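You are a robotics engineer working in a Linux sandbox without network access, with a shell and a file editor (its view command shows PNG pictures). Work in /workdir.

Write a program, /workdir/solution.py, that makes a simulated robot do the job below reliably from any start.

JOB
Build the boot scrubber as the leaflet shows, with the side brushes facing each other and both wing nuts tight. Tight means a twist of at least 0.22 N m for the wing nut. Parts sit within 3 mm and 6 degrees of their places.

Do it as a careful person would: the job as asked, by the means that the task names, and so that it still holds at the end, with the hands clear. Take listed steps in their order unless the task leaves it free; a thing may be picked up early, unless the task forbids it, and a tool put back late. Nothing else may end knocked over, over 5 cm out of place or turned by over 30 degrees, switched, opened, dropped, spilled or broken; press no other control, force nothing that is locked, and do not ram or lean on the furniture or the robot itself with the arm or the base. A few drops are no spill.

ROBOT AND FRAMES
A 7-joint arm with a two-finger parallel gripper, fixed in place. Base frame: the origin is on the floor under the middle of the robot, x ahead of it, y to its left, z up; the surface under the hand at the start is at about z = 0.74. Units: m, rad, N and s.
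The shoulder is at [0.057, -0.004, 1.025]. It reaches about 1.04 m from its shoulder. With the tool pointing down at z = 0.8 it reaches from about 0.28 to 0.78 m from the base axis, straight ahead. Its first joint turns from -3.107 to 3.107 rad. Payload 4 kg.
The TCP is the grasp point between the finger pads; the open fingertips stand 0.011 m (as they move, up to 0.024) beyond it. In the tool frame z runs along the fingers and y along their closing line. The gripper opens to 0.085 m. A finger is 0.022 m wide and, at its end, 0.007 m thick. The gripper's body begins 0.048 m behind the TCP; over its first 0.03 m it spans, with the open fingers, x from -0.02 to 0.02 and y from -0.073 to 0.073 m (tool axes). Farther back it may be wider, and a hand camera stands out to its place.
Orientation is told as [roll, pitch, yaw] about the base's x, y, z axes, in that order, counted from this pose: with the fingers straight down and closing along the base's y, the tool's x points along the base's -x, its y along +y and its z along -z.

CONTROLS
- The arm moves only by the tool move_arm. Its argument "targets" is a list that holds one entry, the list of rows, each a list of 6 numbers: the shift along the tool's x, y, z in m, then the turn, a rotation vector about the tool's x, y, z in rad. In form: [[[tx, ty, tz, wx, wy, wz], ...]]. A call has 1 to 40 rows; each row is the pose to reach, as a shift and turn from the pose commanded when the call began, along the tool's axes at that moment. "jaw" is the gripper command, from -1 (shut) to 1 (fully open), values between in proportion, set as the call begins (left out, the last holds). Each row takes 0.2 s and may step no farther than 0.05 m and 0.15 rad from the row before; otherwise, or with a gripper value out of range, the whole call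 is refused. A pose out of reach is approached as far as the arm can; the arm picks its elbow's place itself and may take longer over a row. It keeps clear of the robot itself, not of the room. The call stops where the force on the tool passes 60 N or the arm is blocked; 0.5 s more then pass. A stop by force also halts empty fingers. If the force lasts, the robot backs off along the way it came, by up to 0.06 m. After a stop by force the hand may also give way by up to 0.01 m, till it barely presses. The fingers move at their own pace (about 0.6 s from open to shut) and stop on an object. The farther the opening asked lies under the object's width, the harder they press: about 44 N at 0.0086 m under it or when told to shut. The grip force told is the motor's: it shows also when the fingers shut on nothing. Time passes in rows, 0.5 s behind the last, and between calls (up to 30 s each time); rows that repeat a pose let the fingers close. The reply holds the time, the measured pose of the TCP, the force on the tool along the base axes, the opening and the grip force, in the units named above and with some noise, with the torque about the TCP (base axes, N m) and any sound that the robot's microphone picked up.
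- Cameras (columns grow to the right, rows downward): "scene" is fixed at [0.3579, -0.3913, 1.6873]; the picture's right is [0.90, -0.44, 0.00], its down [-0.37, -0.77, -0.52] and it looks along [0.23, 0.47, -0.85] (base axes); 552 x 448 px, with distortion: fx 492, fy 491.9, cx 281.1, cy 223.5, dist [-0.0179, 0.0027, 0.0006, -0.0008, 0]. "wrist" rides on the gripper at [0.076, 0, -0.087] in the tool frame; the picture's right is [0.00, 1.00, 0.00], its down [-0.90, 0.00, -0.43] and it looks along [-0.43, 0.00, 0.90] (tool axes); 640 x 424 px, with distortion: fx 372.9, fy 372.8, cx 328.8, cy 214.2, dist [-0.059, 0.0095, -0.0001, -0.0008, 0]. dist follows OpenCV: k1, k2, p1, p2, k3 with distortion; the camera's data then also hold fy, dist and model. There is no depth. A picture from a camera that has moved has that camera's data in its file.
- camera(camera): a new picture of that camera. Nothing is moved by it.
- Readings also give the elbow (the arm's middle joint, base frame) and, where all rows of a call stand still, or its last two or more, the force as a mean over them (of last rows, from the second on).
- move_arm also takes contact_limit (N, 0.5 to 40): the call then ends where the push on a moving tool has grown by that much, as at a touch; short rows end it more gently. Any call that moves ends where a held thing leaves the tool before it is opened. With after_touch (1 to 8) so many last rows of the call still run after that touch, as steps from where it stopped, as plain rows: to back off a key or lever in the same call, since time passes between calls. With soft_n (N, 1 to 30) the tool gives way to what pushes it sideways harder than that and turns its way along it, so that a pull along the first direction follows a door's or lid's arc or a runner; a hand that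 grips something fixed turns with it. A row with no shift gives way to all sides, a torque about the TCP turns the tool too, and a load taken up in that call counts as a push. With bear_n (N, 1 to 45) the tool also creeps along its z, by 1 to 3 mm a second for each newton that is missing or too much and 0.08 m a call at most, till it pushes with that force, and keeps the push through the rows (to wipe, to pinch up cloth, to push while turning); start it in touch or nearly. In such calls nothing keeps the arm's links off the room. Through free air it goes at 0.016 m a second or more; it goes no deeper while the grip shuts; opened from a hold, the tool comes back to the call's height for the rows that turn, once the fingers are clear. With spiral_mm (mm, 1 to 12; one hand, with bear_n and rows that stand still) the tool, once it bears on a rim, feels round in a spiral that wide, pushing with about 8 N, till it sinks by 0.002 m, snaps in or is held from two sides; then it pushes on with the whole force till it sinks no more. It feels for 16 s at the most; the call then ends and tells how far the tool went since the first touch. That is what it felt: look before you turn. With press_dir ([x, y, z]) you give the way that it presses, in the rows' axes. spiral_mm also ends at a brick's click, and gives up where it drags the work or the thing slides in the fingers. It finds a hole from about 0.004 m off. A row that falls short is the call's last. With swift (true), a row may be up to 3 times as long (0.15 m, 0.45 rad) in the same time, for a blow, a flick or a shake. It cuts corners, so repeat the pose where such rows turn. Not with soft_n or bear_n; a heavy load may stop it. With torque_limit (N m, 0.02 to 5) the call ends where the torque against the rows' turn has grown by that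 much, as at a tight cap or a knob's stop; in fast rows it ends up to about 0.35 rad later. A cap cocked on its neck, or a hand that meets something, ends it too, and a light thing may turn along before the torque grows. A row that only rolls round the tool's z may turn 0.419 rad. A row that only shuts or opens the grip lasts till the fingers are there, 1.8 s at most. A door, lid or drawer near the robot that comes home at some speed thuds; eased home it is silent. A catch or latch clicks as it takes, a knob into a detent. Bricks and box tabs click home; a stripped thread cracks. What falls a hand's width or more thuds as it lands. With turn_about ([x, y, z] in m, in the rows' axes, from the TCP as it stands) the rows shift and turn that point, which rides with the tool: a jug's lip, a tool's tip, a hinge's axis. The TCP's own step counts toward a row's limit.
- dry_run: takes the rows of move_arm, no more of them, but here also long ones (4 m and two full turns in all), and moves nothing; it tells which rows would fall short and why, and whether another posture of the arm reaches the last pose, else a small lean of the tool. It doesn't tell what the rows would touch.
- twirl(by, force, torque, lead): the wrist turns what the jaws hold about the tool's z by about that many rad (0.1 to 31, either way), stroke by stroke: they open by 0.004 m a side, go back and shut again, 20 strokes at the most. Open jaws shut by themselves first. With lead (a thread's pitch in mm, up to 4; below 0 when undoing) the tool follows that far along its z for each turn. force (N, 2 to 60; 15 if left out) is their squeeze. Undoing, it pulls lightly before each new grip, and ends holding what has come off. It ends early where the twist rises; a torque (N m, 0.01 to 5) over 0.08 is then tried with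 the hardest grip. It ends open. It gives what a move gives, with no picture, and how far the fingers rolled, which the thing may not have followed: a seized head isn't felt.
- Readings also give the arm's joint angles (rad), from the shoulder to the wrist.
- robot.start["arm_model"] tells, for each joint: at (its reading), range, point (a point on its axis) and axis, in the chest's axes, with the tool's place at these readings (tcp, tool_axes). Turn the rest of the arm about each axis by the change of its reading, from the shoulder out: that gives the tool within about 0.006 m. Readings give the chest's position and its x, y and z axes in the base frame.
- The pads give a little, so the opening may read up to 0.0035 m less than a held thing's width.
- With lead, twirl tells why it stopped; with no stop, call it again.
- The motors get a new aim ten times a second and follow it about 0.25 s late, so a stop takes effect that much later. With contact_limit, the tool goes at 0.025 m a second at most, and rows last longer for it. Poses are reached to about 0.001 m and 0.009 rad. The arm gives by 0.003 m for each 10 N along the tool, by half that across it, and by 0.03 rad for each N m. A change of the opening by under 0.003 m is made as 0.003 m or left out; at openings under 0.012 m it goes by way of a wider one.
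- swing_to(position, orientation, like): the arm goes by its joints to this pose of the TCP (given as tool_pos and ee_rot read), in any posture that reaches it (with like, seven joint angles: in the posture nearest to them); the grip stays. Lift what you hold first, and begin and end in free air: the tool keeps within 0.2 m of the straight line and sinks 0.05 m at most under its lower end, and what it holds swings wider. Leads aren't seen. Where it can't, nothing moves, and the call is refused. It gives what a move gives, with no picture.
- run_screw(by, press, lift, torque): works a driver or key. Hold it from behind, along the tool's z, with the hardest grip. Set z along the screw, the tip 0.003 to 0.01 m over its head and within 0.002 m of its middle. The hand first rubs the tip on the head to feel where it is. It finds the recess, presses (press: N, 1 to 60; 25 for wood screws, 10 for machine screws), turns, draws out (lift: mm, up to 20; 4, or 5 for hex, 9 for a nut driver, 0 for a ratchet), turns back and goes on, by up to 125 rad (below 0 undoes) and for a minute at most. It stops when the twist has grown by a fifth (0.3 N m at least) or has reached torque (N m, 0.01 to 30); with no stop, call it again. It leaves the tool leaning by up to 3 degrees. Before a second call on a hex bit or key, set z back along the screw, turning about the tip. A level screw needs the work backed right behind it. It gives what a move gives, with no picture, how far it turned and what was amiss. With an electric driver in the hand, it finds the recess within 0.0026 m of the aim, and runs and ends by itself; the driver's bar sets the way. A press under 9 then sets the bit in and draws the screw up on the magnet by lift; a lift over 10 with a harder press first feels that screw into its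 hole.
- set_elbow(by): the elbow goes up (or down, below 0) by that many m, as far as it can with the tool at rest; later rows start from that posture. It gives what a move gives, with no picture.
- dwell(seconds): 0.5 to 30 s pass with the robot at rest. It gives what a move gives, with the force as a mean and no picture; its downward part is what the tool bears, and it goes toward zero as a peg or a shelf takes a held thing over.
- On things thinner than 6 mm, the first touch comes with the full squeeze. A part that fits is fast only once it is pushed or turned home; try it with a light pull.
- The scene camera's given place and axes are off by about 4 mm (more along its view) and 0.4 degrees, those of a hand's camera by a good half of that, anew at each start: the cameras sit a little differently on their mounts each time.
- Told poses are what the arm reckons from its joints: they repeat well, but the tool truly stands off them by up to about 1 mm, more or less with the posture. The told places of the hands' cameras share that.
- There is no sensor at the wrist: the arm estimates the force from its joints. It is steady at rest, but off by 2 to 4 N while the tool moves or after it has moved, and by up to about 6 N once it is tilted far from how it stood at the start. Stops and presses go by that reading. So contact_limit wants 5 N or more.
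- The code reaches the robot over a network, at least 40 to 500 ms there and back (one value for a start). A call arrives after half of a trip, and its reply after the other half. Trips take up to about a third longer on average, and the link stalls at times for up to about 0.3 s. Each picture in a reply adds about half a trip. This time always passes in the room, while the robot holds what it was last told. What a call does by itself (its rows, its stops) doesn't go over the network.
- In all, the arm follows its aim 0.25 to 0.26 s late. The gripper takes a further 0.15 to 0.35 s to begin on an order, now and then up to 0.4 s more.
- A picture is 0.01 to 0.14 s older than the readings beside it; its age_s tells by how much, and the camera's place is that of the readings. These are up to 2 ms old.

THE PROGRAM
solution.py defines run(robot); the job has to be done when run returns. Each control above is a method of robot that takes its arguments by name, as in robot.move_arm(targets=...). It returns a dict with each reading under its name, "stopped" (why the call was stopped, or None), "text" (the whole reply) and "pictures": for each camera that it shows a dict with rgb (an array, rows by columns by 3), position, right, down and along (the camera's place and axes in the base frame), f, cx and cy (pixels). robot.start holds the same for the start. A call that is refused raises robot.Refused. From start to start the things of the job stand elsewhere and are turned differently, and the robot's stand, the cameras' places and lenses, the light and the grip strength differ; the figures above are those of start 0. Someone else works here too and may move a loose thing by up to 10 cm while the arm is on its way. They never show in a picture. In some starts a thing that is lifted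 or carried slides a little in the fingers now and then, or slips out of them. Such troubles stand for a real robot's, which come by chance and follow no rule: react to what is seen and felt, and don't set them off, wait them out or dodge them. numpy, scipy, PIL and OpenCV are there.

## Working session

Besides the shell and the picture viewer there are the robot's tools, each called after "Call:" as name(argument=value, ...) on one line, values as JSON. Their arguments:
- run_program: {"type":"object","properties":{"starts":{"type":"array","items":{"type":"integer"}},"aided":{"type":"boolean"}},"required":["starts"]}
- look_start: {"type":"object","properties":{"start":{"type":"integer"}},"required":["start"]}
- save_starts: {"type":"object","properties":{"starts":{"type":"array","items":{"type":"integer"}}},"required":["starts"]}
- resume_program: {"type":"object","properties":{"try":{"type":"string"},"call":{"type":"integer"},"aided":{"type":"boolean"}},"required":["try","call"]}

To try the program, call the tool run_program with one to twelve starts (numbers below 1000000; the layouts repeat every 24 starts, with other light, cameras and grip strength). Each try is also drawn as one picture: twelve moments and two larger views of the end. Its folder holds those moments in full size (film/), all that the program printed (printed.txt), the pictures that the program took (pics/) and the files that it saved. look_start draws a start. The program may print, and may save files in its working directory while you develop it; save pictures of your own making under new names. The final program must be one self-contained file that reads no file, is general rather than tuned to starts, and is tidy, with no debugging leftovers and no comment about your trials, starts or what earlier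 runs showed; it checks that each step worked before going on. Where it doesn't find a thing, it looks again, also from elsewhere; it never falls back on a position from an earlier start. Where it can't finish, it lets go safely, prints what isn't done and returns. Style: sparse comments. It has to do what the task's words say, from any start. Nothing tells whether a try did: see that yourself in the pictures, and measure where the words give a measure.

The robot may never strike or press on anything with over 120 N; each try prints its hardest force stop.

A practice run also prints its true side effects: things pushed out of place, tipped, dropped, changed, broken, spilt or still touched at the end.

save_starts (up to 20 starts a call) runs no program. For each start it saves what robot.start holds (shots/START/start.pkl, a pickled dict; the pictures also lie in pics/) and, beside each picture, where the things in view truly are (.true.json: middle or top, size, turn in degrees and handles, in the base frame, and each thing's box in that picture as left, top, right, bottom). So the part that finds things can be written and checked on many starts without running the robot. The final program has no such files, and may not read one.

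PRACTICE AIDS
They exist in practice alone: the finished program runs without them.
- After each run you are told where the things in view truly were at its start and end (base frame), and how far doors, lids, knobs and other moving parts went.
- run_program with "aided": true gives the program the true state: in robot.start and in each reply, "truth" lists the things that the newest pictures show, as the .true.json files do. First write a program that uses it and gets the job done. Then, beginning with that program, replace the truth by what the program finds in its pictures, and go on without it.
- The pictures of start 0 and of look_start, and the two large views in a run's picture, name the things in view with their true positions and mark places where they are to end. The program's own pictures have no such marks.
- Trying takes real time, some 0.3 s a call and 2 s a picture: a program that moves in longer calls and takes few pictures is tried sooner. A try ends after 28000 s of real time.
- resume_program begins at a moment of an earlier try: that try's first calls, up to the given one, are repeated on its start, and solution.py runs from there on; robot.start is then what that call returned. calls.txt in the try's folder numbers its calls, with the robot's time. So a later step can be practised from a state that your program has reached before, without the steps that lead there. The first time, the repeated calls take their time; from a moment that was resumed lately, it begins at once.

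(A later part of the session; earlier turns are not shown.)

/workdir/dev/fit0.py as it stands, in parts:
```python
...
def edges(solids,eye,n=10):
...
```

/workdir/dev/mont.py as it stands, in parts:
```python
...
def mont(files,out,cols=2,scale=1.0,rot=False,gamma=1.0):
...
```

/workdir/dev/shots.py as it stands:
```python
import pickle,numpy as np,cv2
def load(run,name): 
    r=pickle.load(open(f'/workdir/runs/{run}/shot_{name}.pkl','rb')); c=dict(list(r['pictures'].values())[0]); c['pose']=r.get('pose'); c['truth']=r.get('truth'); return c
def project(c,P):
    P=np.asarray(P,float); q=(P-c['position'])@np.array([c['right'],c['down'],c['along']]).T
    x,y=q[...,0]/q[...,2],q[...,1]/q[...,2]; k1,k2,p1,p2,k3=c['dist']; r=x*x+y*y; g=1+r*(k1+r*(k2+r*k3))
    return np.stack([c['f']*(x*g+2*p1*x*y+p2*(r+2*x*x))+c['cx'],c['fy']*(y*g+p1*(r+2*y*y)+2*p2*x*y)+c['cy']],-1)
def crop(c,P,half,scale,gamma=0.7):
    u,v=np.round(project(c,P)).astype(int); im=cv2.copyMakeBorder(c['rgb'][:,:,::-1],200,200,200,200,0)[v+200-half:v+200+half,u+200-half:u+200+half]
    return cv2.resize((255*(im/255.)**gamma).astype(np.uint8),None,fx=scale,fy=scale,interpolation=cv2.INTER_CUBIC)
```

View /workdir/v/b.png

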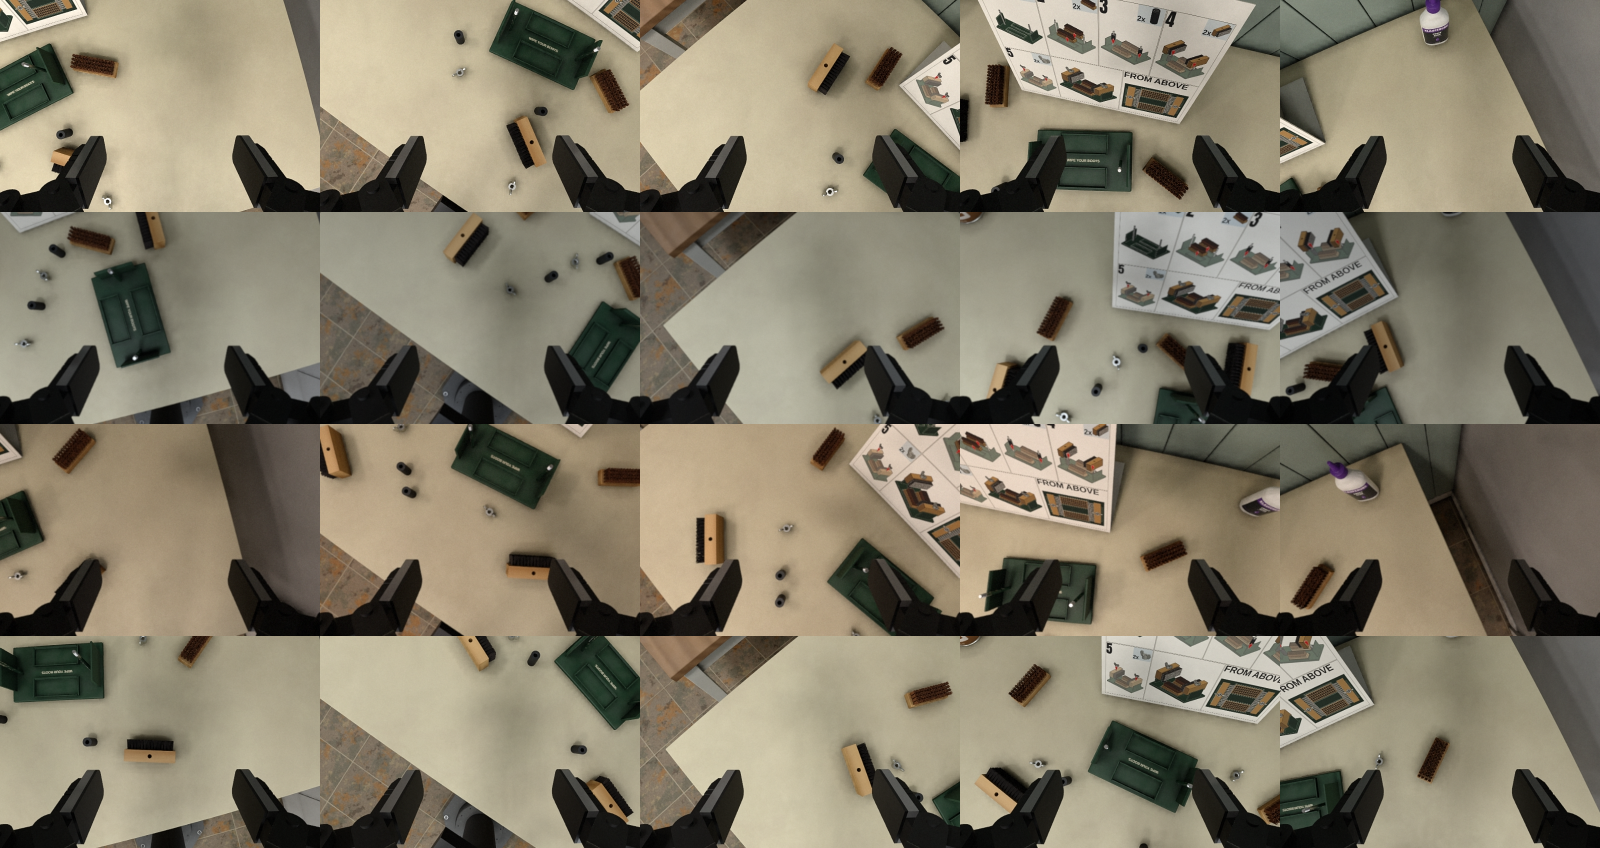

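```bash
cd /workdir/dev; cat > colors.py <<'E'
from shots import *; from mont import mont
import pickle
from scipy.spatial.transform import Rotation as Rot
def feats(c):
    L=np.log(cv2.GaussianBlur(c['rgb'].astype('f'),(0,0),1.0)+8)
    return np.dstack([L[...,0]-L[...,1],L[...,2]-L[...,1],L[...,1]])
def samp(c,F,t,pts):
    R=Rot.from_euler('z',t['yaw'],degrees=True).as_matrix(); uv=project(c,np.array(pts)@R.T+[*t['centre'][:2],.74]).round().astype(int)
    return [F[v,u] for u,v in uv if 0<u<639 and 0<v<270]
for s in (1,3,6,10,13,19,20,21):
    R=f'010_start{s}'; T=pickle.load(open(f'../runs/{R}/truth.pkl','rb')); D={}; refs=[]
    for n in [f'sv{k}' for k in range(5)]+[f'c{i}' for i in (0,1,2,3,7,8)]:
        c=load(R,n); F=feats(c); 
        if n=='sv0': ref0=np.median(F[:270].reshape(-1,3),0)
        m=(np.linalg.norm(F[...,:2]-ref0[:2],axis=2)<0.05)&(F[...,2]>4.2); ref=np.median(F[m],0); refs.append(ref); F=F-ref
        for t in T:
            for name,k,pts in (('scrubber base','green',[[x,y,.012] for x in (-.03,0,.03) for y in (-.04,.04)]),('side brush','wood',[[.012,y,.045] for y in (-.04,-.02,.02,.04)]),('side brush','black',[[-.014,y,.04] for y in (-.04,-.02,.02,.04)]),('sole brush','brown',[[x,y,.038] for x in (-.03,0,.03) for y in (-.008,0,.008)]),('riser sleeve','sleeve',[[.0,.007,.04],[.007,0,.04]]),('wing nut','nut',[[0,.007,.012],[0,-.007,.012]])):
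                if t['name']==name: D.setdefault(k,[]).extend(samp(c,F,t,pts))
    refs=np.array(refs); print(s,'ref',refs.min(0).round(2),refs.max(0).round(2))
    if s in (3,19,20,13): 
      for k,v in D.items(): print('   ',k,np.percentile(v,5,axis=0).round(2),np.median(v,0).round(2),np.percentile(v,95,axis=0).round(2))
ims=[]
for s,n in ((3,'sv3'),(19,'sv3'),(20,'sv2'),(13,'sv1')):
    c=load(f'010_start{s}',n); F=feats(c); F0=feats(load(f'010_start{s}','sv0')); F-=np.median(F0[:270].reshape(-1,3),0)
    ims+=[c['rgb'][:,:,::-1]]+[np.repeat(np.clip(128+F[...,i]*600,0,255).astype(np.uint8)[...,None],3,2) for i in (0,1)]
mont(ims,'../v/a.png',3,0.65)
E
python3 colors.py
```

```text
1 ref [ 0.07 -0.18  4.97] [ 0.07 -0.16  5.16]
3 ref [ 0.06 -0.19  5.04] [ 0.07 -0.17  5.32]
    green [-0.44 -0.15 -1.23] [-0.37 -0.09 -0.89] [-0.24  0.01 -0.68]
    brown [ 0.29 -0.26 -2.3 ] [ 0.42 -0.16 -1.9 ] [ 0.5  -0.04 -1.44]
    sleeve [-0.09  0.09 -2.09] [-0.06  0.13 -1.54] [-0.02  0.16 -0.73]
    wood [ 0.14 -0.31 -0.45] [ 0.16 -0.23 -0.23] [ 0.22 -0.16  0.02]
    black [-0.02  0.07 -2.71] [ 0.01  0.09 -2.18] [ 0.03  0.14 -1.8 ]
    nut [-0.06  0.01 -0.83] [-0.03  0.09 -0.11] [-0.01  0.15  0.26]
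6 ref [ 0.06 -0.22  4.91] [ 0.06 -0.2   5.13]
10 ref [ 0.02 -0.15  5.07] [ 0.02 -0.15  5.23]
13 ref [ 0.07 -0.19  5.09] [ 0.07 -0.19  5.28]
    green [-0.42 -0.14 -1.33] [-0.39 -0.11 -1.13] [-0.33 -0.06 -0.92]
    brown [ 0.37 -0.31 -1.85] [ 0.43 -0.25 -1.64] [ 0.47 -0.2  -1.49]Traceback (most recent call last):
  File "/workdir/dev/colors.py", line 21, in <module>
    for k,v in D.items(): print('   ',k,np.percentile(v,5,axis=0).round(2),np.median(v,0).round(2),np.percentile(v,95,axis=0).round(2))
                                        ~~~~~~~~~~~~~^^^^^^^^^^^^
    return _quantile_unchecked(
        a, q, axis, out, overwrite_input, method, keepdims, weights)
    return _ureduce(a,
                    func=_quantile_ureduce_func,
    ...<5 lines>...
                    overwrite_input=overwrite_input,
                    method=method)
    r = func(a, **kwargs)
    result = _quantile(arr,
                       quantiles=q,
    ...<2 lines>...
                       out=out,
                       weights=wgt)
    slices_having_nans = np.isnan(arr[-1, ...])
                                  ~~~^^^^^^^^^
IndexError: index -1 is out of bounds for axis 0 with size 0
```

View /workdir/v/a.png

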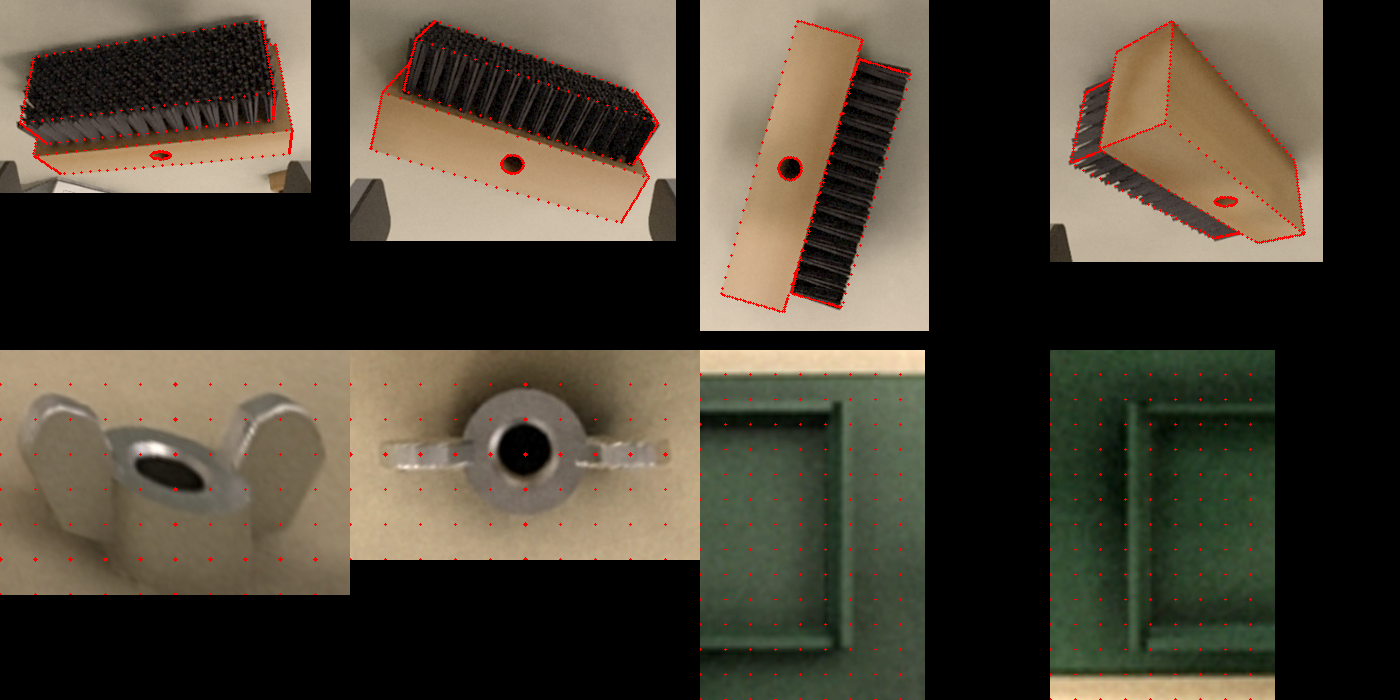

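```bash
cd /workdir/dev; head -3 ../runs/010_start13/log.txt; head -2 ../runs/010_start10/log.txt; python3 -c "
import pickle
for s in range(24): print(pickle.load(open(f'/workdir/shots/{s}/start.pkl','rb'))['joint angles'][6],end=' ')
"; echo; sed -i 's/for s in (1,3,6,10,13,19,20,21)/for s in (19,20,21)/; s/(13,.sv1.)/(21,"sv1")/' colors.py; python3 colors.py
```

```text
[2.375, -0.85, 1.255, 1.377, 0.864, 2.049, 3.063] [-0.0202  0.1014  0.0071]
[2.379, -0.848, 1.25, 1.391, 0.867, 2.042, 3.067] [ 0.0422 -0.2523  0.0056]
[2.393, -0.862, 1.236, 1.396, 0.878, 2.051, 3.061] [-0.0633 -0.5097  0.0071]
[-0.449, 0.84, -1.73, 1.223, 0.89, 2.051, 3.065] [-0.0007  0.1762  0.0061]
[-0.449, 0.85, -1.754, 1.241, 0.899, 2.049, 3.056] [ 0.0603 -0.1782  0.004 ]
-2.363 2.21 2.363 2.482 2.431 2.513 -2.423 -2.876 -2.756 2.695 2.601 2.423 -2.4 2.391 -2.334 -2.498 -2.913 2.454 -2.178 2.456 1.918 -2.424 -2.712 2.541 
19 ref [ 0.01 -0.13  4.85] [ 0.02 -0.11  5.05]
    green [-0.39 -0.07 -0.97] [-0.28 -0.   -0.9 ] [-0.22  0.04 -0.63]
    brown [ 0.34 -0.3  -2.06] [ 0.44 -0.23 -1.72] [ 0.51 -0.17 -1.37]
    sleeve [-0.09  0.05 -2.14] [-0.06  0.17 -1.42] [-0.01  0.19 -0.76]
    wood [ 0.14 -0.29 -0.37] [ 0.15 -0.19 -0.08] [ 0.2  -0.14  0.  ]
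    black [-0.01  0.11 -2.47] [ 0.03  0.13 -2.  ] [ 0.06  0.16 -1.72]
    nut [-0.05 -0.01 -1.01] [-0.04  0.11 -0.22] [-0.    0.13  0.53]
20 ref [ 0.11 -0.21  4.97] [ 0.11 -0.19  5.2 ]
    green [-0.4  -0.13 -1.28] [-0.33 -0.07 -0.92] [-0.23  0.   -0.71]
    brown [ 0.37 -0.34 -2.19] [ 0.47 -0.23 -1.84] [ 0.51 -0.16 -1.53]
    sleeve [-0.06  0.13 -1.22] [-0.05  0.15 -1.01] [-0.03  0.16 -0.84]
    wood [ 0.13 -0.22 -0.21] [ 0.14 -0.16 -0.03] [ 0.16 -0.15  0.01]
    black [ 0.02  0.09 -2.11] [ 0.04  0.11 -1.93] [ 0.07  0.14 -1.77]
    nut [-0.07  0.1  -0.45] [-0.05  0.13 -0.12] [-0.04  0.15  0.36]
21 ref [ 0.04 -0.17  5.06] [ 0.04 -0.15  5.25]
```

View /workdir/v/a.png

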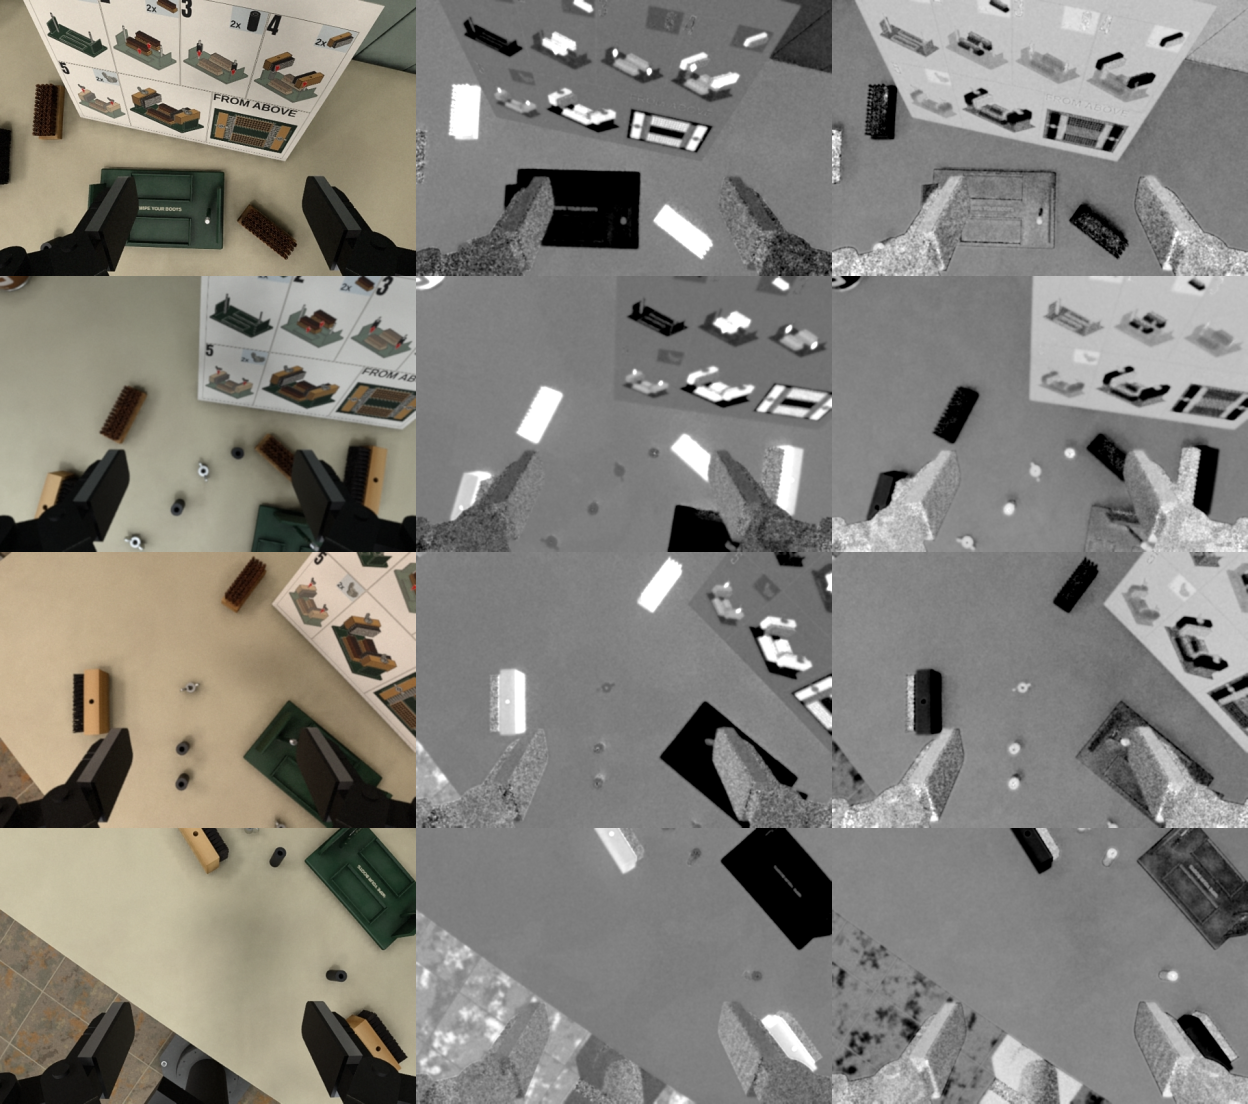

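```bash
cd /workdir/dev; cat > a_geom.py <<'E'
"""Builds the boot scrubber: sole brushes, riser sleeves, side brushes, wing nuts.

Parts are found in the hand camera's pictures by fitting solid models to colours and edges.
Poses are 4 x 4 matrices in the base frame; units are m, rad and N.
"""
from functools import cached_property
from itertools import product

import cv2
import numpy as np
from numpy.linalg import inv, norm
from scipy.spatial.transform import Rotation

PI = np.pi
TABLE_Z = 0.74
MM = 0.001


class Setback(Exception):
    """A step did not work out and has to be tried afresh."""


def frame(shift=(0, 0, 0), turn=(0, 0, 0)):
    pose = np.eye(4)
    pose[:3, :3] = cv2.Rodrigues(np.array(turn, float))[0]
    pose[:3, 3] = shift
    return pose


def spun(angle):
    return frame(turn=(0, 0, angle))


def raised(pose, height):
    return frame((0, 0, height)) @ pose


def placed(pose, points):
    return np.asarray(points) @ pose[:3, :3].T + pose[:3, 3]


def nudged(pose, about, step):
    """The pose after a shift and turn told in the frame `about`."""
    return about @ frame(step[:3], step[3:]) @ inv(about) @ pose


def offset(start, end):
    """Shift and rotation vector from one pose to another, in the axes of the first."""
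    change = inv(start) @ end
    return np.r_[change[:3, 3], Rotation.from_matrix(change[:3, :3]).as_rotvec()]


def apart(one, other):
    step = offset(one, other)
    return norm(step[:3]), norm(step[3:])


def wrap(angle):
    return (angle + PI) % (2 * PI) - PI


def heading(vector):
    return np.arctan2(vector[1], vector[0])


def unit(vector):
    return vector / np.maximum(norm(vector, axis=-1, keepdims=True), 1e-12)


# ---------------------------------------------------------------- shapes

TABLE, GREEN, WOOD, BROWN, BLACK, STEEL, HIDDEN = range(7)

# How well a pixel of each colour (columns) agrees with a material (rows).
AGREEMENT = np.array([
    [1.0, -1.0, -1.0, -1.0, -1.0, -1.0, 0],
    [-1.0, 1.0, -0.5, -0.5, 0.0, 0.0, 0],
    [-1.0, -1.0, 1.0, 0.3, -0.7, -0.7, 0],
    [-1.0, -1.0, 0.0, 1.0, 0.0, -0.7, 0],
    [-1.0, -0.7, -1.0, -0.3, 1.0, 0.3, 0],
    [-0.2, -0.3, -0.3, -0.3, 0.2, 1.0, 0],
], np.float32)


class Solid:
    """A convex outline (in mm, counter-clockwise) drawn out along one axis.

    With a pitch, its edges are sampled that finely for fitting. A bore only marks its mouths.
    """

    def __init__(self, stuff, outline, low, high, axis=2, pitch=None, bore=False):
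        self.stuff, self.bore = stuff, bore
        outline = np.array(outline, float) * MM
        sides = np.roll(outline, -1, 0) - outline
        normals = np.insert(unit(sides[:, ::-1] * [1, -1]), axis, 0, 1)
        bottom, top = (np.insert(outline, axis, level * MM, 1) for level in (low, high))
        up = np.eye(3)[axis]
        self.corners = np.vstack([bottom, top])
        self.planes = np.vstack([np.c_[normals, -(normals * bottom).sum(1)], [*up, -high * MM], [*-up, low * MM]])
        lines = []
        for i in range(len(outline) if pitch else 0):
            for ring, cap in ((bottom, -up), (top, up)):
                lines.append((ring[i], ring[(i + 1) % len(ring)], cap if bore else normals[i], cap))
            if not bore:
                lines.append((bottom[i], top[i], normals[i - 1], normals[i]))
        samples = []
        for start, end, left, right in lines:
            count = int(np.ceil(norm(end - start) / (pitch * MM)))
            samples += [[start + (end - start) * (k + 0.5) / count, unit(end - start), left, right]
                        for k in range(count)]
        self.edges = np.array(samples).reshape(-1, 4, 3)

    def at(self, pose):
        """A copy that stands elsewhere and only hides or hinders."""
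        copy = object.__new__(Solid)
        copy.stuff, copy.bore, copy.edges = self.stuff, self.bore, self.edges[:0]
        copy.corners, copy.planes = placed(pose, self.corners), self.planes @ inv(pose)
        return copy

    def distance(self, points):
        return (points @ self.planes[:, :3].T + self.planes[:, 3]).max(-1)

    def hides(self, eye, points):
        gap = self.planes[:, :3] @ eye + self.planes[:, 3] + 0.2 * MM
        rate = (points - eye) @ self.planes[:, :3].T
        cross = -gap / np.where(np.abs(rate) < 1e-9, 1e-9, rate)
        enter = np.where(rate < 0, cross, 0).max(1)
        return enter < np.minimum(np.where(rate >= 0, cross, 1).min(1), 1)


def box(stuff, xs, ys, zs, pitch=None):
    (x0, x1), (y0, y1) = sorted(xs), sorted(ys)
    return Solid(stuff, [(x0, y0), (x1, y0), (x1, y1), (x0, y1)], *zs, pitch=pitch)


def rod(stuff, radius, zs, x=0, **more):
    angles = np.arange(24) * PI / 12
    return Solid(stuff, np.c_[x + radius * np.cos(angles), radius * np.sin(angles)], *zs, **more)


class Model:
    """A rigid thing. Its origin lies in its underside, z points up when it stands as it should."""

    def __init__(self, name, solids, seeds):
        self.name, self.parts, self.seeds = name, solids, seeds
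        self.solids = [solid for solid in solids if not solid.bore]
        self.edges = np.concatenate([solid.edges for solid in solids])
        self.corners = np.vstack([solid.corners for solid in self.solids])
        self.middles = np.array([solid.corners.mean(0) for solid in self.solids])
        self.splits = np.cumsum([len(solid.corners) for solid in self.solids])[:-1]
        self.size = np.ptp(self.corners, axis=0)
        self.middle = self.corners.min(0) + self.size / 2

    def resting(self, turn, x=0.0, y=0.0):
        """The pose on the table in which the middle is over x, y."""
        pose = frame() @ turn
        pose[:3, 3] = 0
        middle = placed(pose, self.middle)
        pose[:3, 3] = x - middle[0], y - middle[1], TABLE_Z - placed(pose, self.corners)[:, 2].min()
        return pose


PLATE_TOP, STUD_TOP, STUD_X, POCKET_Y = 12 * MM, 111 * MM, 92 * MM, 40 * MM
WING = np.array([(8, 3), (15, 3), (21.5, 15), (19.5, 20.5), (15.5, 22), (11, 20), (7.3, 12)])


def base_solids():
    solids = [box(GREEN, (-120, 120), (-72, 72), (0, 11.7), 5)]
    for s in (1, -1):
        solids += [box(GREEN, (107 * s, 113 * s), (-45, 45), (11.7, 66), 5),
                   box(GREEN, (-59.4, 59.4), (15.5 * s, 64.7 * s), (11.7, 16.7), 6),
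                   rod(GREEN, 4, (11.7, 97), 92 * s),
                   rod(STEEL, 4, (97.3, 110.2), 92 * s, pitch=1.2),
                   rod(STEEL, 3, (110.2, 111.2), 92 * s, pitch=1.2)]
    return solids


BASE = Model("base", base_solids(), [GREEN])
SOLE = Model("sole brush", [box(WOOD, (-55, 55), (-19.8, 19.8), (0, 16), 2),
                            box(BROWN, (-50, 50), (-17, 17), (16, 38), 8)], [WOOD, BROWN])
SIDE = Model("side brush", [box(WOOD, (-14, 14), (-59.9, 59.9), (0, 45), 3),
                            box(BLACK, (-38, -14), (-53, 53), (5, 40), 12),
                            rod(BLACK, 4.75, (0, 45), pitch=0.7, bore=True)], [WOOD])
SLEEVE = Model("riser sleeve", [rod(BLACK, 11, (0, 40), pitch=2),
                                rod(BLACK, 4.9, (0, 40), pitch=2, bore=True)], [BLACK])
NUT = Model("wing nut", [rod(STEEL, 9.5, (0, 11.8), pitch=1.3),
                         Solid(STEEL, WING, -1.9, 1.9, axis=1, pitch=1.5),
                         Solid(STEEL, WING[::-1] * [-1, 1], -1.9, 1.9, axis=1, pitch=1.5),
                         rod(STEEL, 4.3, (0.4, 11.4), pitch=1.2, bore=True)], [STEEL])


def finger_reach(width):
    """How far the fingertips stand beyond the TCP at this opening."""
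    return 0.024 - 0.057 + np.sqrt(0.057 ** 2 - (width / 2 - 0.006) ** 2)


def finger_solids(width):
    half, tip = width / 2 / MM, finger_reach(width) / MM
    solids = []
    for s in (1, -1):
        pad = [(half, tip), (half, tip - 40), (half + 9, tip - 40), (half + 8, tip)]
        back = [(half + 7, tip - 8), (half + 7, tip - 50), (half + 30, tip - 60), (half + 15, tip - 12)]
        link = [(half + 1, tip - 40), (6, -78), (half + 38, tip - 72), (half + 22, tip - 38)]
        for outline, span in ((pad, 11.5), (back, 12), (link, 20)):
            solids.append(Solid(HIDDEN, (np.array(outline) * [s, 1])[::s], -span, span, axis=0))
    return solids


E
cat > b_see.py <<'E'
# ---------------------------------------------------------------- seeing

def log_colours(rgb):
    """Red and blue against green, and brightness, all as logarithms."""
    logs = np.log(cv2.GaussianBlur(rgb.astype(np.float32), (0, 0), 1.0) + 8)
    return logs[..., 0] - logs[..., 1], logs[..., 2] - logs[..., 1], logs[..., 1]


def table_tint(picture):
    """The commonest colour among the brighter pixels."""
    red, blue, light = log_colours(picture["rgb"])
    bright = light > np.median(light) - 0.2
    counts, reds, blues = np.histogram2d(red[bright], blue[bright], 60, [(-0.2, 0.4), (-0.5, 0.1)])
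    i, j = np.unravel_index(cv2.blur(counts, (3, 3)).argmax(), counts.shape)
    near = bright & (np.hypot(red - reds[i], blue - blues[j]) < 0.04)
    return np.array([np.median(values[near]) for values in (red, blue, light)])


def grown(mask, pixels):
    disc = cv2.getStructuringElement(cv2.MORPH_ELLIPSE, (2 * pixels + 1,) * 2)
    return cv2.dilate(mask.astype(np.uint8), disc) > 0


def patches(mask, least):
    """The connected patches of a mask that have at least so many pixels."""
    count, labels, stats, _ = cv2.connectedComponentsWithStats(mask.astype(np.uint8))
    return [labels == i for i in range(1, count) if stats[i, cv2.CC_STAT_AREA] >= least]


def hull(mask):
    filled = np.zeros(mask.shape, np.uint8)
    if mask.any():
        cv2.fillConvexPoly(filled, cv2.convexHull(cv2.findNonZero(mask.astype(np.uint8))), 1)
    return filled > 0


class View:
    """One picture of the hand camera, with the hand as it stood."""

    def __init__(self, picture, tool, width, tint, mount):
        self.picture, self.tool, self.width, self.tint = picture, tool, width, tint
        self.told = frame(picture["position"])
        self.told[:3, :3] = np.transpose([picture["right"], picture["down"], picture["along"]])
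        self.eye = self.told @ mount
        self.shape = picture["rgb"].shape[:2]
        self.lens = np.array([[picture["f"], 0, picture["cx"]], [0, picture["fy"], picture["cy"]], [0, 0, 1]])
        self.smooth = cv2.GaussianBlur(picture["rgb"].astype(np.float32), (0, 0), 0.7)

    def project(self, points, eye=None):
        eye = self.eye if eye is None else eye
        local = (points - eye[:3, 3]) @ eye[:3, :3]
        x, y = np.clip(local[:, :2] / np.maximum(local[:, 2:], 0.005), -2, 2).T
        k1, k2, p1, p2, k3 = self.picture["dist"]
        rr = x * x + y * y
        gain = 1 + rr * (k1 + rr * (k2 + rr * k3))
        bent = np.stack([x * gain + 2 * p1 * x * y + p2 * (rr + 2 * x * x),
                         y * gain + 2 * p2 * x * y + p1 * (rr + 2 * y * y)], 1)
        return bent * self.lens.diagonal()[:2] + self.lens[:2, 2]

    def ray(self, pixel):
        x, y = cv2.undistortPoints(np.array([[pixel]], float), self.lens, np.array(self.picture["dist"], float))[0, 0]
        return unit(self.eye[:3, :3] @ [x, y, 1])

    def at_height(self, pixel, z):
        ray = self.ray(pixel)
        return self.eye[:3, 3] + ray * (z - self.eye[2, 3]) / min(ray[2], -0.05)

    def sample(self, image, pixels, outside):
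        u, v = np.round(pixels).astype(int).T
        inside = (u >= 2) & (v >= 2) & (u < self.shape[1] - 2) & (v < self.shape[0] - 2)
        return np.where(inside, image[v * inside, u * inside], outside)

    def cover(self, solids, pose):
        mask = np.zeros(self.shape, np.uint8)
        for solid in solids:
            pixels = np.round(self.project(placed(pose, solid.corners))).astype(np.int32)
            cv2.fillConvexPoly(mask, cv2.convexHull(pixels), 1)
        return mask > 0

    @cached_property
    def hand(self):
        return grown(self.cover(finger_solids(self.width), self.tool), 3)

    @cached_property
    def colours(self):
        red, blue, light = (values - tint for values, tint in zip(log_colours(self.picture["rgb"]), self.tint))
        plain = (np.abs(red) < 0.05) & (np.abs(blue) < 0.05) & (light > -0.7)
        if plain.mean() > 0.05:
            light = light - np.median(light[plain])
        colours = np.full(self.shape, TABLE, np.uint8)
        colours[blue > 0.055] = STEEL
        colours[(light < -1.2) | ((light < -0.65) & (blue > 0.04))] = BLACK
        colours[(red < -0.15) & (blue < 0.1)] = GREEN
        warm = (red > 0.085) & (red - blue > 0.15)
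        colours[warm] = np.where((light < -1.0) | (red > 0.33), BROWN, WOOD)[warm]
        colours[self.hand] = HIDDEN
        return colours

    @cached_property
    def top(self):
        """Where the table top is, leaving out the leaflet and other big pale things."""
        table = cv2.erode((self.colours == TABLE).astype(np.uint8), np.ones((7, 7), np.uint8))
        top = hull(sum(patches(table, 6000), np.zeros(self.shape, bool)))
        pale = cv2.morphologyEx((self.colours == STEEL).astype(np.uint8), cv2.MORPH_OPEN, np.ones((5, 5), np.uint8))
        scale = self.lens[0, 0] / (self.eye[2, 3] - TABLE_Z)
        self.foreign = np.zeros(self.shape, bool)
        for patch in patches(grown(pale, 4), (0.055 * scale) ** 2):
            self.foreign |= hull(patch)
        return top & ~self.foreign

    def match(self, model, pose, colours):
        """Summed agreement of the model's colours with the picture, pixels seen, pixels in all."""
        pixels = self.project(placed(pose, model.corners))
        low = np.floor(pixels.min(0)).astype(int)
        high = np.ceil(pixels.max(0)).astype(int) + 1
        if (high - low).max() > 1200:
            return 0.0, 0, 1
        drawn = np.zeros((high - low)[::-1], np.uint8)
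        outlines = np.split(np.round((pixels - low) * 8).astype(np.int32), model.splits)
        for i in np.argsort(-norm(placed(pose, model.middles) - self.eye[:3, 3], axis=1)):
            cv2.fillConvexPoly(drawn, cv2.convexHull(outlines[i]), model.solids[i].stuff, shift=3)
        (u0, v0), (u1, v1) = (np.clip(corner, 0, self.shape[::-1]) for corner in (low, high))
        inside = drawn[max(v0 - low[1], 0):max(v1 - low[1], 0), max(u0 - low[0], 0):max(u1 - low[0], 0)]
        if inside.size == 0:
            return 0.0, 0, 1
        pairs = np.bincount((inside * 7 + colours[v0:v1, u0:u1]).ravel(), minlength=42).reshape(6, 7)[1:]
        return float((pairs * AGREEMENT[1:]).sum()), pairs[:, :HIDDEN].sum(), max(np.count_nonzero(drawn), 1)

    def visible_edges(self, model, pose, screens):
        """Edge samples of the model that show: points in its frame, pixels, and normals in the picture."""
        eye = placed(inv(pose), self.eye[:3, 3])
        points, tangents, left, right = model.edges.transpose(1, 0, 2)
        front_left, front_right = ((normal * (eye - points)).sum(1) > 0 for normal in (left, right))
        bend = (left * right).sum(1)
        keep = np.where((bend > 0.6) & (bend < 0.9999), front_left != front_right, front_left | front_right)
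        points, tangents = points[keep], tangents[keep]
        pixels = self.project(placed(pose, points))
        along = self.project(placed(pose, points + 1e-4 * tangents)) - pixels
        keep = ~self.sample(self.hand | screens, pixels, True)
        for solid in model.solids:
            keep &= ~solid.hides(eye, points)
        return points[keep], pixels[keep], unit(along[keep])[:, ::-1] * [1, -1]

    def find_edges(self, pixels, normals, reach):
        """Distance along each normal to the likeliest edge, and how clear that edge is (0 to 1)."""
        steps = np.arange(-reach - 1, reach + 1.01, 0.5)
        across = normals[:, ::-1] * [1, -1]
        profile = 0
        for side in (-1, 0, 1):
            grid = ((pixels + side * across)[:, None] + steps[:, None] * normals[:, None]).astype(np.float32)
            profile = profile + cv2.remap(self.smooth, grid, None, cv2.INTER_CUBIC, borderMode=cv2.BORDER_REPLICATE)
        slope = norm(profile[:, 2:] - profile[:, :-2], axis=2) / 3
        before, here, after, steps = slope[:, :-2], slope[:, 1:-1], slope[:, 2:], steps[2:-2]
        peaks = here * (here >= before) * (here >= after)
        best = np.arange(len(pixels)), (np.sqrt(peaks) * np.exp(-(steps / reach) ** 2)).argmax(1)
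        curve = np.minimum(before[best] - 2 * here[best] + after[best], -1e-6)
        fraction = np.clip(0.25 * (before[best] - after[best]) / curve, -0.25, 0.25)
        return steps[best[1]] + fraction, np.clip((peaks[best] - 3) / 10, 0, 1)


# How far a pose may give in each of its six freedoms, in m and rad.
ON_TABLE = np.array([0.02, 0.02, 0, 0, 0, 0.3])
IN_HAND = np.array([0.004, 0.001, 0.003, 0.005, 0.06, 0.01])
MOUNT = np.array([0.003, 0.003, 0.003, 0.003, 0.003, 0.003])


def upright_at(model, pose):
    return frame(placed(pose, model.middle))


def fit_edges(views, model, pose, give, about=None, reaches=(6, 4, 3, 2), screens=False, mount=None):
    """Pose that lays the model's edges on those in the pictures, and the share of edges that agree.

    Given a mount, the camera's seat on the hand is fitted as well and returned in place of the share.
    """
    about = upright_at(model, pose) if about is None else about
    spread = np.r_[give, np.zeros(6) if mount is None else MOUNT]
    free = np.flatnonzero(spread)
    state, share = np.zeros(12), 0.0

    def pixels_of(view, points, state):
        eye = view.eye if mount is None else view.told @ mount @ frame(state[6:9], state[9:])
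        return view.project(placed(nudged(pose, about, state[:6]), points), eye)

    for reach in reaches:
        found = []
        for view in views:
            points, _, normals = view.visible_edges(model, nudged(pose, about, state[:6]), screens)
            if len(points) > 5:
                pixels = pixels_of(view, points, state)
                slopes = [((pixels_of(view, points, state + 1e-6 * np.eye(12)[k]) - pixels) * normals).sum(1) / 1e-6
                          for k in free]
                found.append(np.c_[(*view.find_edges(pixels, normals, reach), *slopes)])
        if not found:
            break
        found = np.vstack(found)
        misses, clear, slopes = found[:, 0], found[:, 1], found[:, 2:]
        stiffness, step = 4 / spread[free] ** 2, np.zeros(len(free))
        for _ in range(6):
            weights = clear / (1 + ((misses - slopes @ step) / max(0.5, reach / 4)) ** 2)
            step = np.linalg.solve(slopes.T @ (slopes * weights[:, None]) + np.diag(stiffness),
                                   slopes.T @ (weights * misses) - stiffness * state[free])
        state[free] += step
        share = float(np.mean(np.sqrt(clear) * (np.abs(misses - slopes @ step) < 1)))
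    fitted = nudged(pose, about, state[:6])
    return (fitted, share) if mount is None else (fitted, mount @ frame(state[6:9], state[9:]))


def climb(score, model, pose, steps, axes=None, halvings=3):
    """Pattern search for the pose with the highest score, turning about the model's middle."""
    best, steps = score(pose), np.array(steps, float)
    for _ in range(halvings + 1):
        for _ in range(8):
            before = best
            for k, sign in product(np.flatnonzero(steps), (1, -1)):
                about = upright_at(model, pose)
                if axes is not None:
                    about[:3, :3] = axes
                trial = nudged(pose, about, sign * steps[k] * np.eye(6)[k])
                value = score(trial)
                if value > best:
                    best, pose = value, trial
            if best == before:
                break
        steps /= 2
    return best, pose


class Thing:
    def __init__(self, model, pose, merit=0.0):
        self.model, self.pose, self.merit = model, pose, merit

    @property
    def middle(self):
        return placed(self.pose, self.model.middle)

    @property
    def solids(self):
        return [solid.at(self.pose) for solid in self.model.solids]

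    @property
    def stands(self):
        return self.pose[2, 2] > 0.99 and abs(self.pose[2, 3] - TABLE_Z) < 0.004


def lay_over(view, model, pixel, colours, rests):
    """The resting pose near a pixel whose colours agree best."""
    def score(pose):
        return view.match(model, pose, colours)[0]

    starts = []
    for rest in rests:
        x, y, _ = view.at_height(pixel, placed(model.resting(rest), model.middle)[2])
        poses = [model.resting(spun(yaw) @ rest, x, y) for yaw in np.arange(18) * PI / 9]
        starts += sorted(poses, key=score)[-3:]
    step = model.size[:2].min() / 4
    return max((climb(score, model, pose, (step, step, 0, 0, 0, 0.15)) for pose in starts), key=lambda found: found[0])


def find_things(view, groups, colours):
    """Things on the table. Each group of models shares its colours; what is explained is blanked out."""
    things = []
    scale = view.lens[0, 0] / (view.eye[2, 3] - TABLE_Z)
    for models in groups:
        girth = scale * np.sort(models[0].size)[1]
        seeds = np.isin(colours, models[0].seeds) & view.top
        for _ in range(6):
            density = cv2.GaussianBlur(seeds.astype(np.float32), (0, 0), girth * 0.4)
            _, peak, _, pixel = cv2.minMaxLoc(density)
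            if peak < 0.2:
                break
            fits = [(*lay_over(view, model, pixel, colours, [frame()]), model) for model in models]
            _, pose, model = max(fits, key=lambda fit: fit[0])
            pose, share = fit_edges([view], model, pose, ON_TABLE, reaches=(4, 3, 2))
            agreement, seen, whole = view.match(model, pose, colours)
            cover = grown(view.cover(model.solids, pose), 3)
            seeds &= ~cover
            seeds &= cv2.circle(np.zeros(view.shape, np.uint8), pixel, int(girth * 0.5), 1, -1) == 0
            if seen > 0.5 * whole and agreement > (0.2 if model is NUT else 0.55) * seen and share > 0.25:
                things.append(Thing(model, pose, (seen / whole) ** 3 * share * np.sqrt(scale)))
                things[-1].debug = agreement / seen, seen / whole, share
                colours[cover] = HIDDEN
    return things


E
cat > tsee.py <<'E'
import sys,time,pickle
exec(open('a_geom.py').read()+open('b_see.py').read())
from shots import load; from mont import mont
PAL=np.array([[200,220,220],[0,160,0],[0,170,255],[20,40,140],[0,0,0],[255,160,120],[128,128,128]],np.uint8)
def mkview(c,tint,w=0.085,mount=np.eye(4)):
    T=frame(c['pose'][0]); T[:3,:3]=c['pose'][1]; return View(c,T,w,tint,mount)
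def overlay(v,things,cls=False):
    im=PAL[v.colours] if cls else v.picture['rgb'][:,:,::-1].copy()
    if cls: im[~v.top]//=2
    for t in things:
        for u,w in v.visible_edges(t.model,t.pose,False)[1]: im[int(round(w)),int(round(u))]=(255,0,255)
    return im
if __name__=='__main__':
  ims=[]
  for s in (1,3,6,19,20,21):
    R=f'010_start{s}'; T=pickle.load(open(f'../runs/{R}/truth.pkl','rb')); tint=table_tint(load(R,'sv0')); hit={i:[] for i in range(len(T))}; t0=time.time(); st={}
    for n in [f'sv{k}' for k in range(5)]+[f'c{i}' for i in (0,1,2,3,7,8)]:
        v=mkview(load(R,n),tint); th=find_things(v,[[BASE],[SOLE,SIDE],[SLEEVE],[NUT]],v.colours.copy()); bad=False
        for t in th:
            c=[(norm(t.middle[:2]-x['centre'][:2]),i) for i,x in enumerate(T) if t.model.name in x['name']]; d,i=min(c)
            ye=np.degrees(wrap((heading(t.pose[:3,0])-np.radians(T[i]['yaw']))*(1 if t.model is SIDE else 2))/(1 if t.model is SIDE else 2))*(t.model is not SLEEVE)
            if d>0.008 or abs(ye)>10: print('  BAD',s,n,t.model.name,round(d,3),round(ye),np.round(t.debug,2)); bad=True
            else: hit[i].append(n); st.setdefault(t.model.name,[]).append((*t.debug,d*1e3,abs(ye)))
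        if bad and len(ims)<8: ims+=[overlay(v,th,True)]
    print(s,round(time.time()-t0,1),[f"{sum(n[0]=='s' for n in h)}/{sum(n[0]=='c' for n in h)}" for h in hit.values()])
    print('   ',' | '.join(f"{k[:4]} {np.min(v,0)[[0,2]].round(2)} {np.max(v,0)[3:].round(1)}" for k,v in st.items()))
  if ims: mont(ims,'../v/a.png',4,0.6)
E
python3 tsee.py
```

```text
  BAD 1 sv0 wing nut 0.478 -37 [0.8  0.67 0.42]
  BAD 1 sv1 wing nut 0.307 -45 [0.9  1.   0.34]
  BAD 1 sv2 side brush 0.733 33 [0.8  0.84 0.25]
  BAD 1 sv4 riser sleeve 0.448 0 [0.84 1.   0.44]
  BAD 1 sv4 riser sleeve 0.479 0 [0.73 1.   0.57]
  BAD 1 sv4 wing nut 0.468 -87 [1.   0.65 0.58]
  BAD 1 sv4 wing nut 0.432 -40 [0.51 0.5  0.36]
  BAD 1 c1 riser sleeve 0.375 0 [0.94 0.85 0.35]
  BAD 1 c1 riser sleeve 0.398 0 [0.9  0.76 0.32]
  BAD 1 c1 riser sleeve 0.425 0 [0.99 0.62 0.32]
  BAD 1 c1 riser sleeve 0.352 0 [0.83 0.88 0.44]
1 4.3 ['3/1', '2/2', '0/1', '1/2', '1/1', '0/3', '3/1', '2/3', '1/2']
    base [0.83 0.51] [3.1 0.5] | side [0.77 0.59] [4.8 0.5] | sole [0.62 0.51] [5.5 1.2] | wing [0.23 0.54] [6.  6.9] | rise [0.63 0.84] [4.8 0. ]
  BAD 3 sv1 riser sleeve 0.334 0 [0.84 0.99 0.27]
  BAD 3 sv1 riser sleeve 0.406 0 [0.85 0.52 0.47]
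  BAD 3 sv4 riser sleeve 0.664 0 [0.72 1.   0.55]
  BAD 3 c0 sole brush 0.026 0 [0.72 0.76 0.44]
  BAD 3 c0 riser sleeve 0.23 0 [0.68 0.69 0.62]
  BAD 3 c0 riser sleeve 0.162 0 [0.7  0.53 0.43]
  BAD 3 c2 wing nut 0.006 12 [0.34 1.   0.33]
  BAD 3 c3 wing nut 0.338 73 [0.68 0.82 0.42]
  BAD 3 c7 riser sleeve 0.081 0 [0.91 0.74 0.35]
  BAD 3 c8 riser sleeve 0.099 0 [0.97 1.   0.38]
  BAD 3 c8 riser sleeve 0.332 0 [0.97 1.   0.26]
3 4.0 ['3/1', '2/2', '0/3', '1/2', '3/0', '2/1', '1/1', '2/1', '2/1']
    base [0.84 0.67] [3.8 0.9] | sole [0.74 0.57] [4.6 0.7] | rise [0.55 0.9 ] [4.4 0. ] | wing [0.38 0.67] [5.  6.5] | side [0.71 0.89] [4.7 0.3]
  BAD 6 sv0 wing nut 0.589 -13 [0.62 0.62 0.33]
  BAD 6 sv1 riser sleeve 0.481 0 [0.99 1.   0.27]
  BAD 6 sv1 riser sleeve 0.446 0 [0.96 1.   0.31]
  BAD 6 sv1 wing nut 0.512 51 [0.9  1.   0.37]
  BAD 6 sv1 wing nut 0.535 -35 [0.61 0.73 0.26]
  BAD 6 sv2 sole brush 0.43 -23 [0.57 0.69 0.39]
  BAD 6 sv4 riser sleeve 0.634 0 [0.85 1.   0.42]
  BAD 6 sv4 wing nut 0.542 -21 [0.31 0.88 0.45]
  BAD 6 c0 riser sleeve 0.359 0 [0.87 1.   0.32]
  BAD 6 c1 wing nut 0.005 -16 [0.23 1.   0.41]
  BAD 6 c3 base 0.065 -88 [0.62 0.51 0.28]
  BAD 6 c3 riser sleeve 0.099 0 [0.98 1.   0.3 ]
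  BAD 6 c3 riser sleeve 0.085 0 [0.9  0.56 0.33]
  BAD 6 c7 riser sleeve 0.087 0 [0.94 1.   0.28]
6 4.3 ['2/1', '2/3', '0/4', '2/3', '3/2', '0/1', '1/0', '2/2', '2/1']
    base [0.89 0.73] [2.8 0.2] | sole [0.77 0.61] [3.4 0.9] | side [0.81 0.83] [2.8 0.2] | wing [0.21 0.5 ] [5.1 4.1] | rise [0.57 0.83] [2.7 0. ]
  BAD 19 sv0 riser sleeve 0.445 0 [1.   1.   0.25]
  BAD 19 sv1 riser sleeve 0.371 0 [1.   1.   0.36]
  BAD 19 sv1 wing nut 0.322 -13 [0.85 1.   0.34]
  BAD 19 sv1 wing nut 0.333 21 [0.53 0.88 0.28]
  BAD 19 sv1 wing nut 0.005 -54 [0.25 1.   0.32]
  BAD 19 sv4 wing nut 0.679 36 [0.5  0.76 0.47]
  BAD 19 c0 riser sleeve 0.484 0 [0.83 1.   0.4 ]
  BAD 19 c2 riser sleeve 0.205 0 [0.95 0.51 0.36]
  BAD 19 c2 wing nut 0.006 27 [0.47 0.66 0.47]
19 4.6 ['1/1', '2/1', '0/4', '2/2', '3/1', '0/2', '2/0', '3/3', '2/3']
    base [0.82 0.48] [1.9 0.4] | sole [0.74 0.39] [5.3 1.4] | side [0.77 0.69] [3.8 0.5] | wing [0.39 0.4 ] [7.  9.7] | rise [0.58 0.54] [3.7 0. ]
  BAD 20 sv1 riser sleeve 0.354 0 [0.86 0.86 0.28]
  BAD 20 sv1 wing nut 0.317 20 [0.98 0.97 0.47]
  BAD 20 sv1 wing nut 0.012 81 [0.46 0.51 0.59]
  BAD 20 sv3 riser sleeve 0.81 0 [0.94 1.   0.48]
  BAD 20 sv3 wing nut 0.115 61 [0.22 1.   0.43]
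  BAD 20 sv4 riser sleeve 0.825 0 [0.59 1.   0.46]
  BAD 20 sv4 riser sleeve 0.846 0 [0.99 1.   0.38]
  BAD 20 sv4 wing nut 0.63 61 [1.   1.   0.28]
  BAD 20 c0 riser sleeve 0.366 0 [0.94 1.   0.28]
  BAD 20 c8 riser sleeve 0.321 0 [0.97 1.   0.26]
  BAD 20 c8 riser sleeve 0.31 0 [0.83 0.6  0.31]
20 3.4 ['1/1', '1/1', '0/2', '2/3', '3/1', '0/2', '1/0', '1/4', '2/2']
    sole [0.79 0.43] [1.7 2.8] | wing [0.36 0.49] [1.7 1. ] | base [0.85 0.55] [2.  0.2] | side [0.71 0.81] [1.6 0.5] | rise [0.61 0.95] [1.1 0. ]
  BAD 21 sv0 wing nut 0.518 89 [0.93 1.   0.28]
  BAD 21 sv0 wing nut 0.52 -27 [0.89 1.   0.32]
  BAD 21 sv4 wing nut 0.003 -18 [0.42 0.84 0.51]
  BAD 21 c0 riser sleeve 0.113 0 [1.   1.   0.43]
  BAD 21 c0 riser sleeve 0.114 0 [0.86 0.89 0.39]
  BAD 21 c0 riser sleeve 0.154 0 [0.79 0.61 0.32]
  BAD 21 c2 riser sleeve 0.165 0 [0.77 0.72 0.27]
  BAD 21 c8 sole brush 0.011 -1 [0.63 0.77 0.62]
21 4.0 ['3/1', '2/1', '0/2', '3/2', '2/0', '0/3', '1/0', '2/3', '1/2']
    base [0.88 0.71] [5.7 0.2] | sole [0.78 0.46] [3.5 1.8] | side [0.86 0.84] [3.5 0.5] | wing [0.21 0.59] [2.9 3.7] | rise [0.63 0.89] [2.1 0. ]
```

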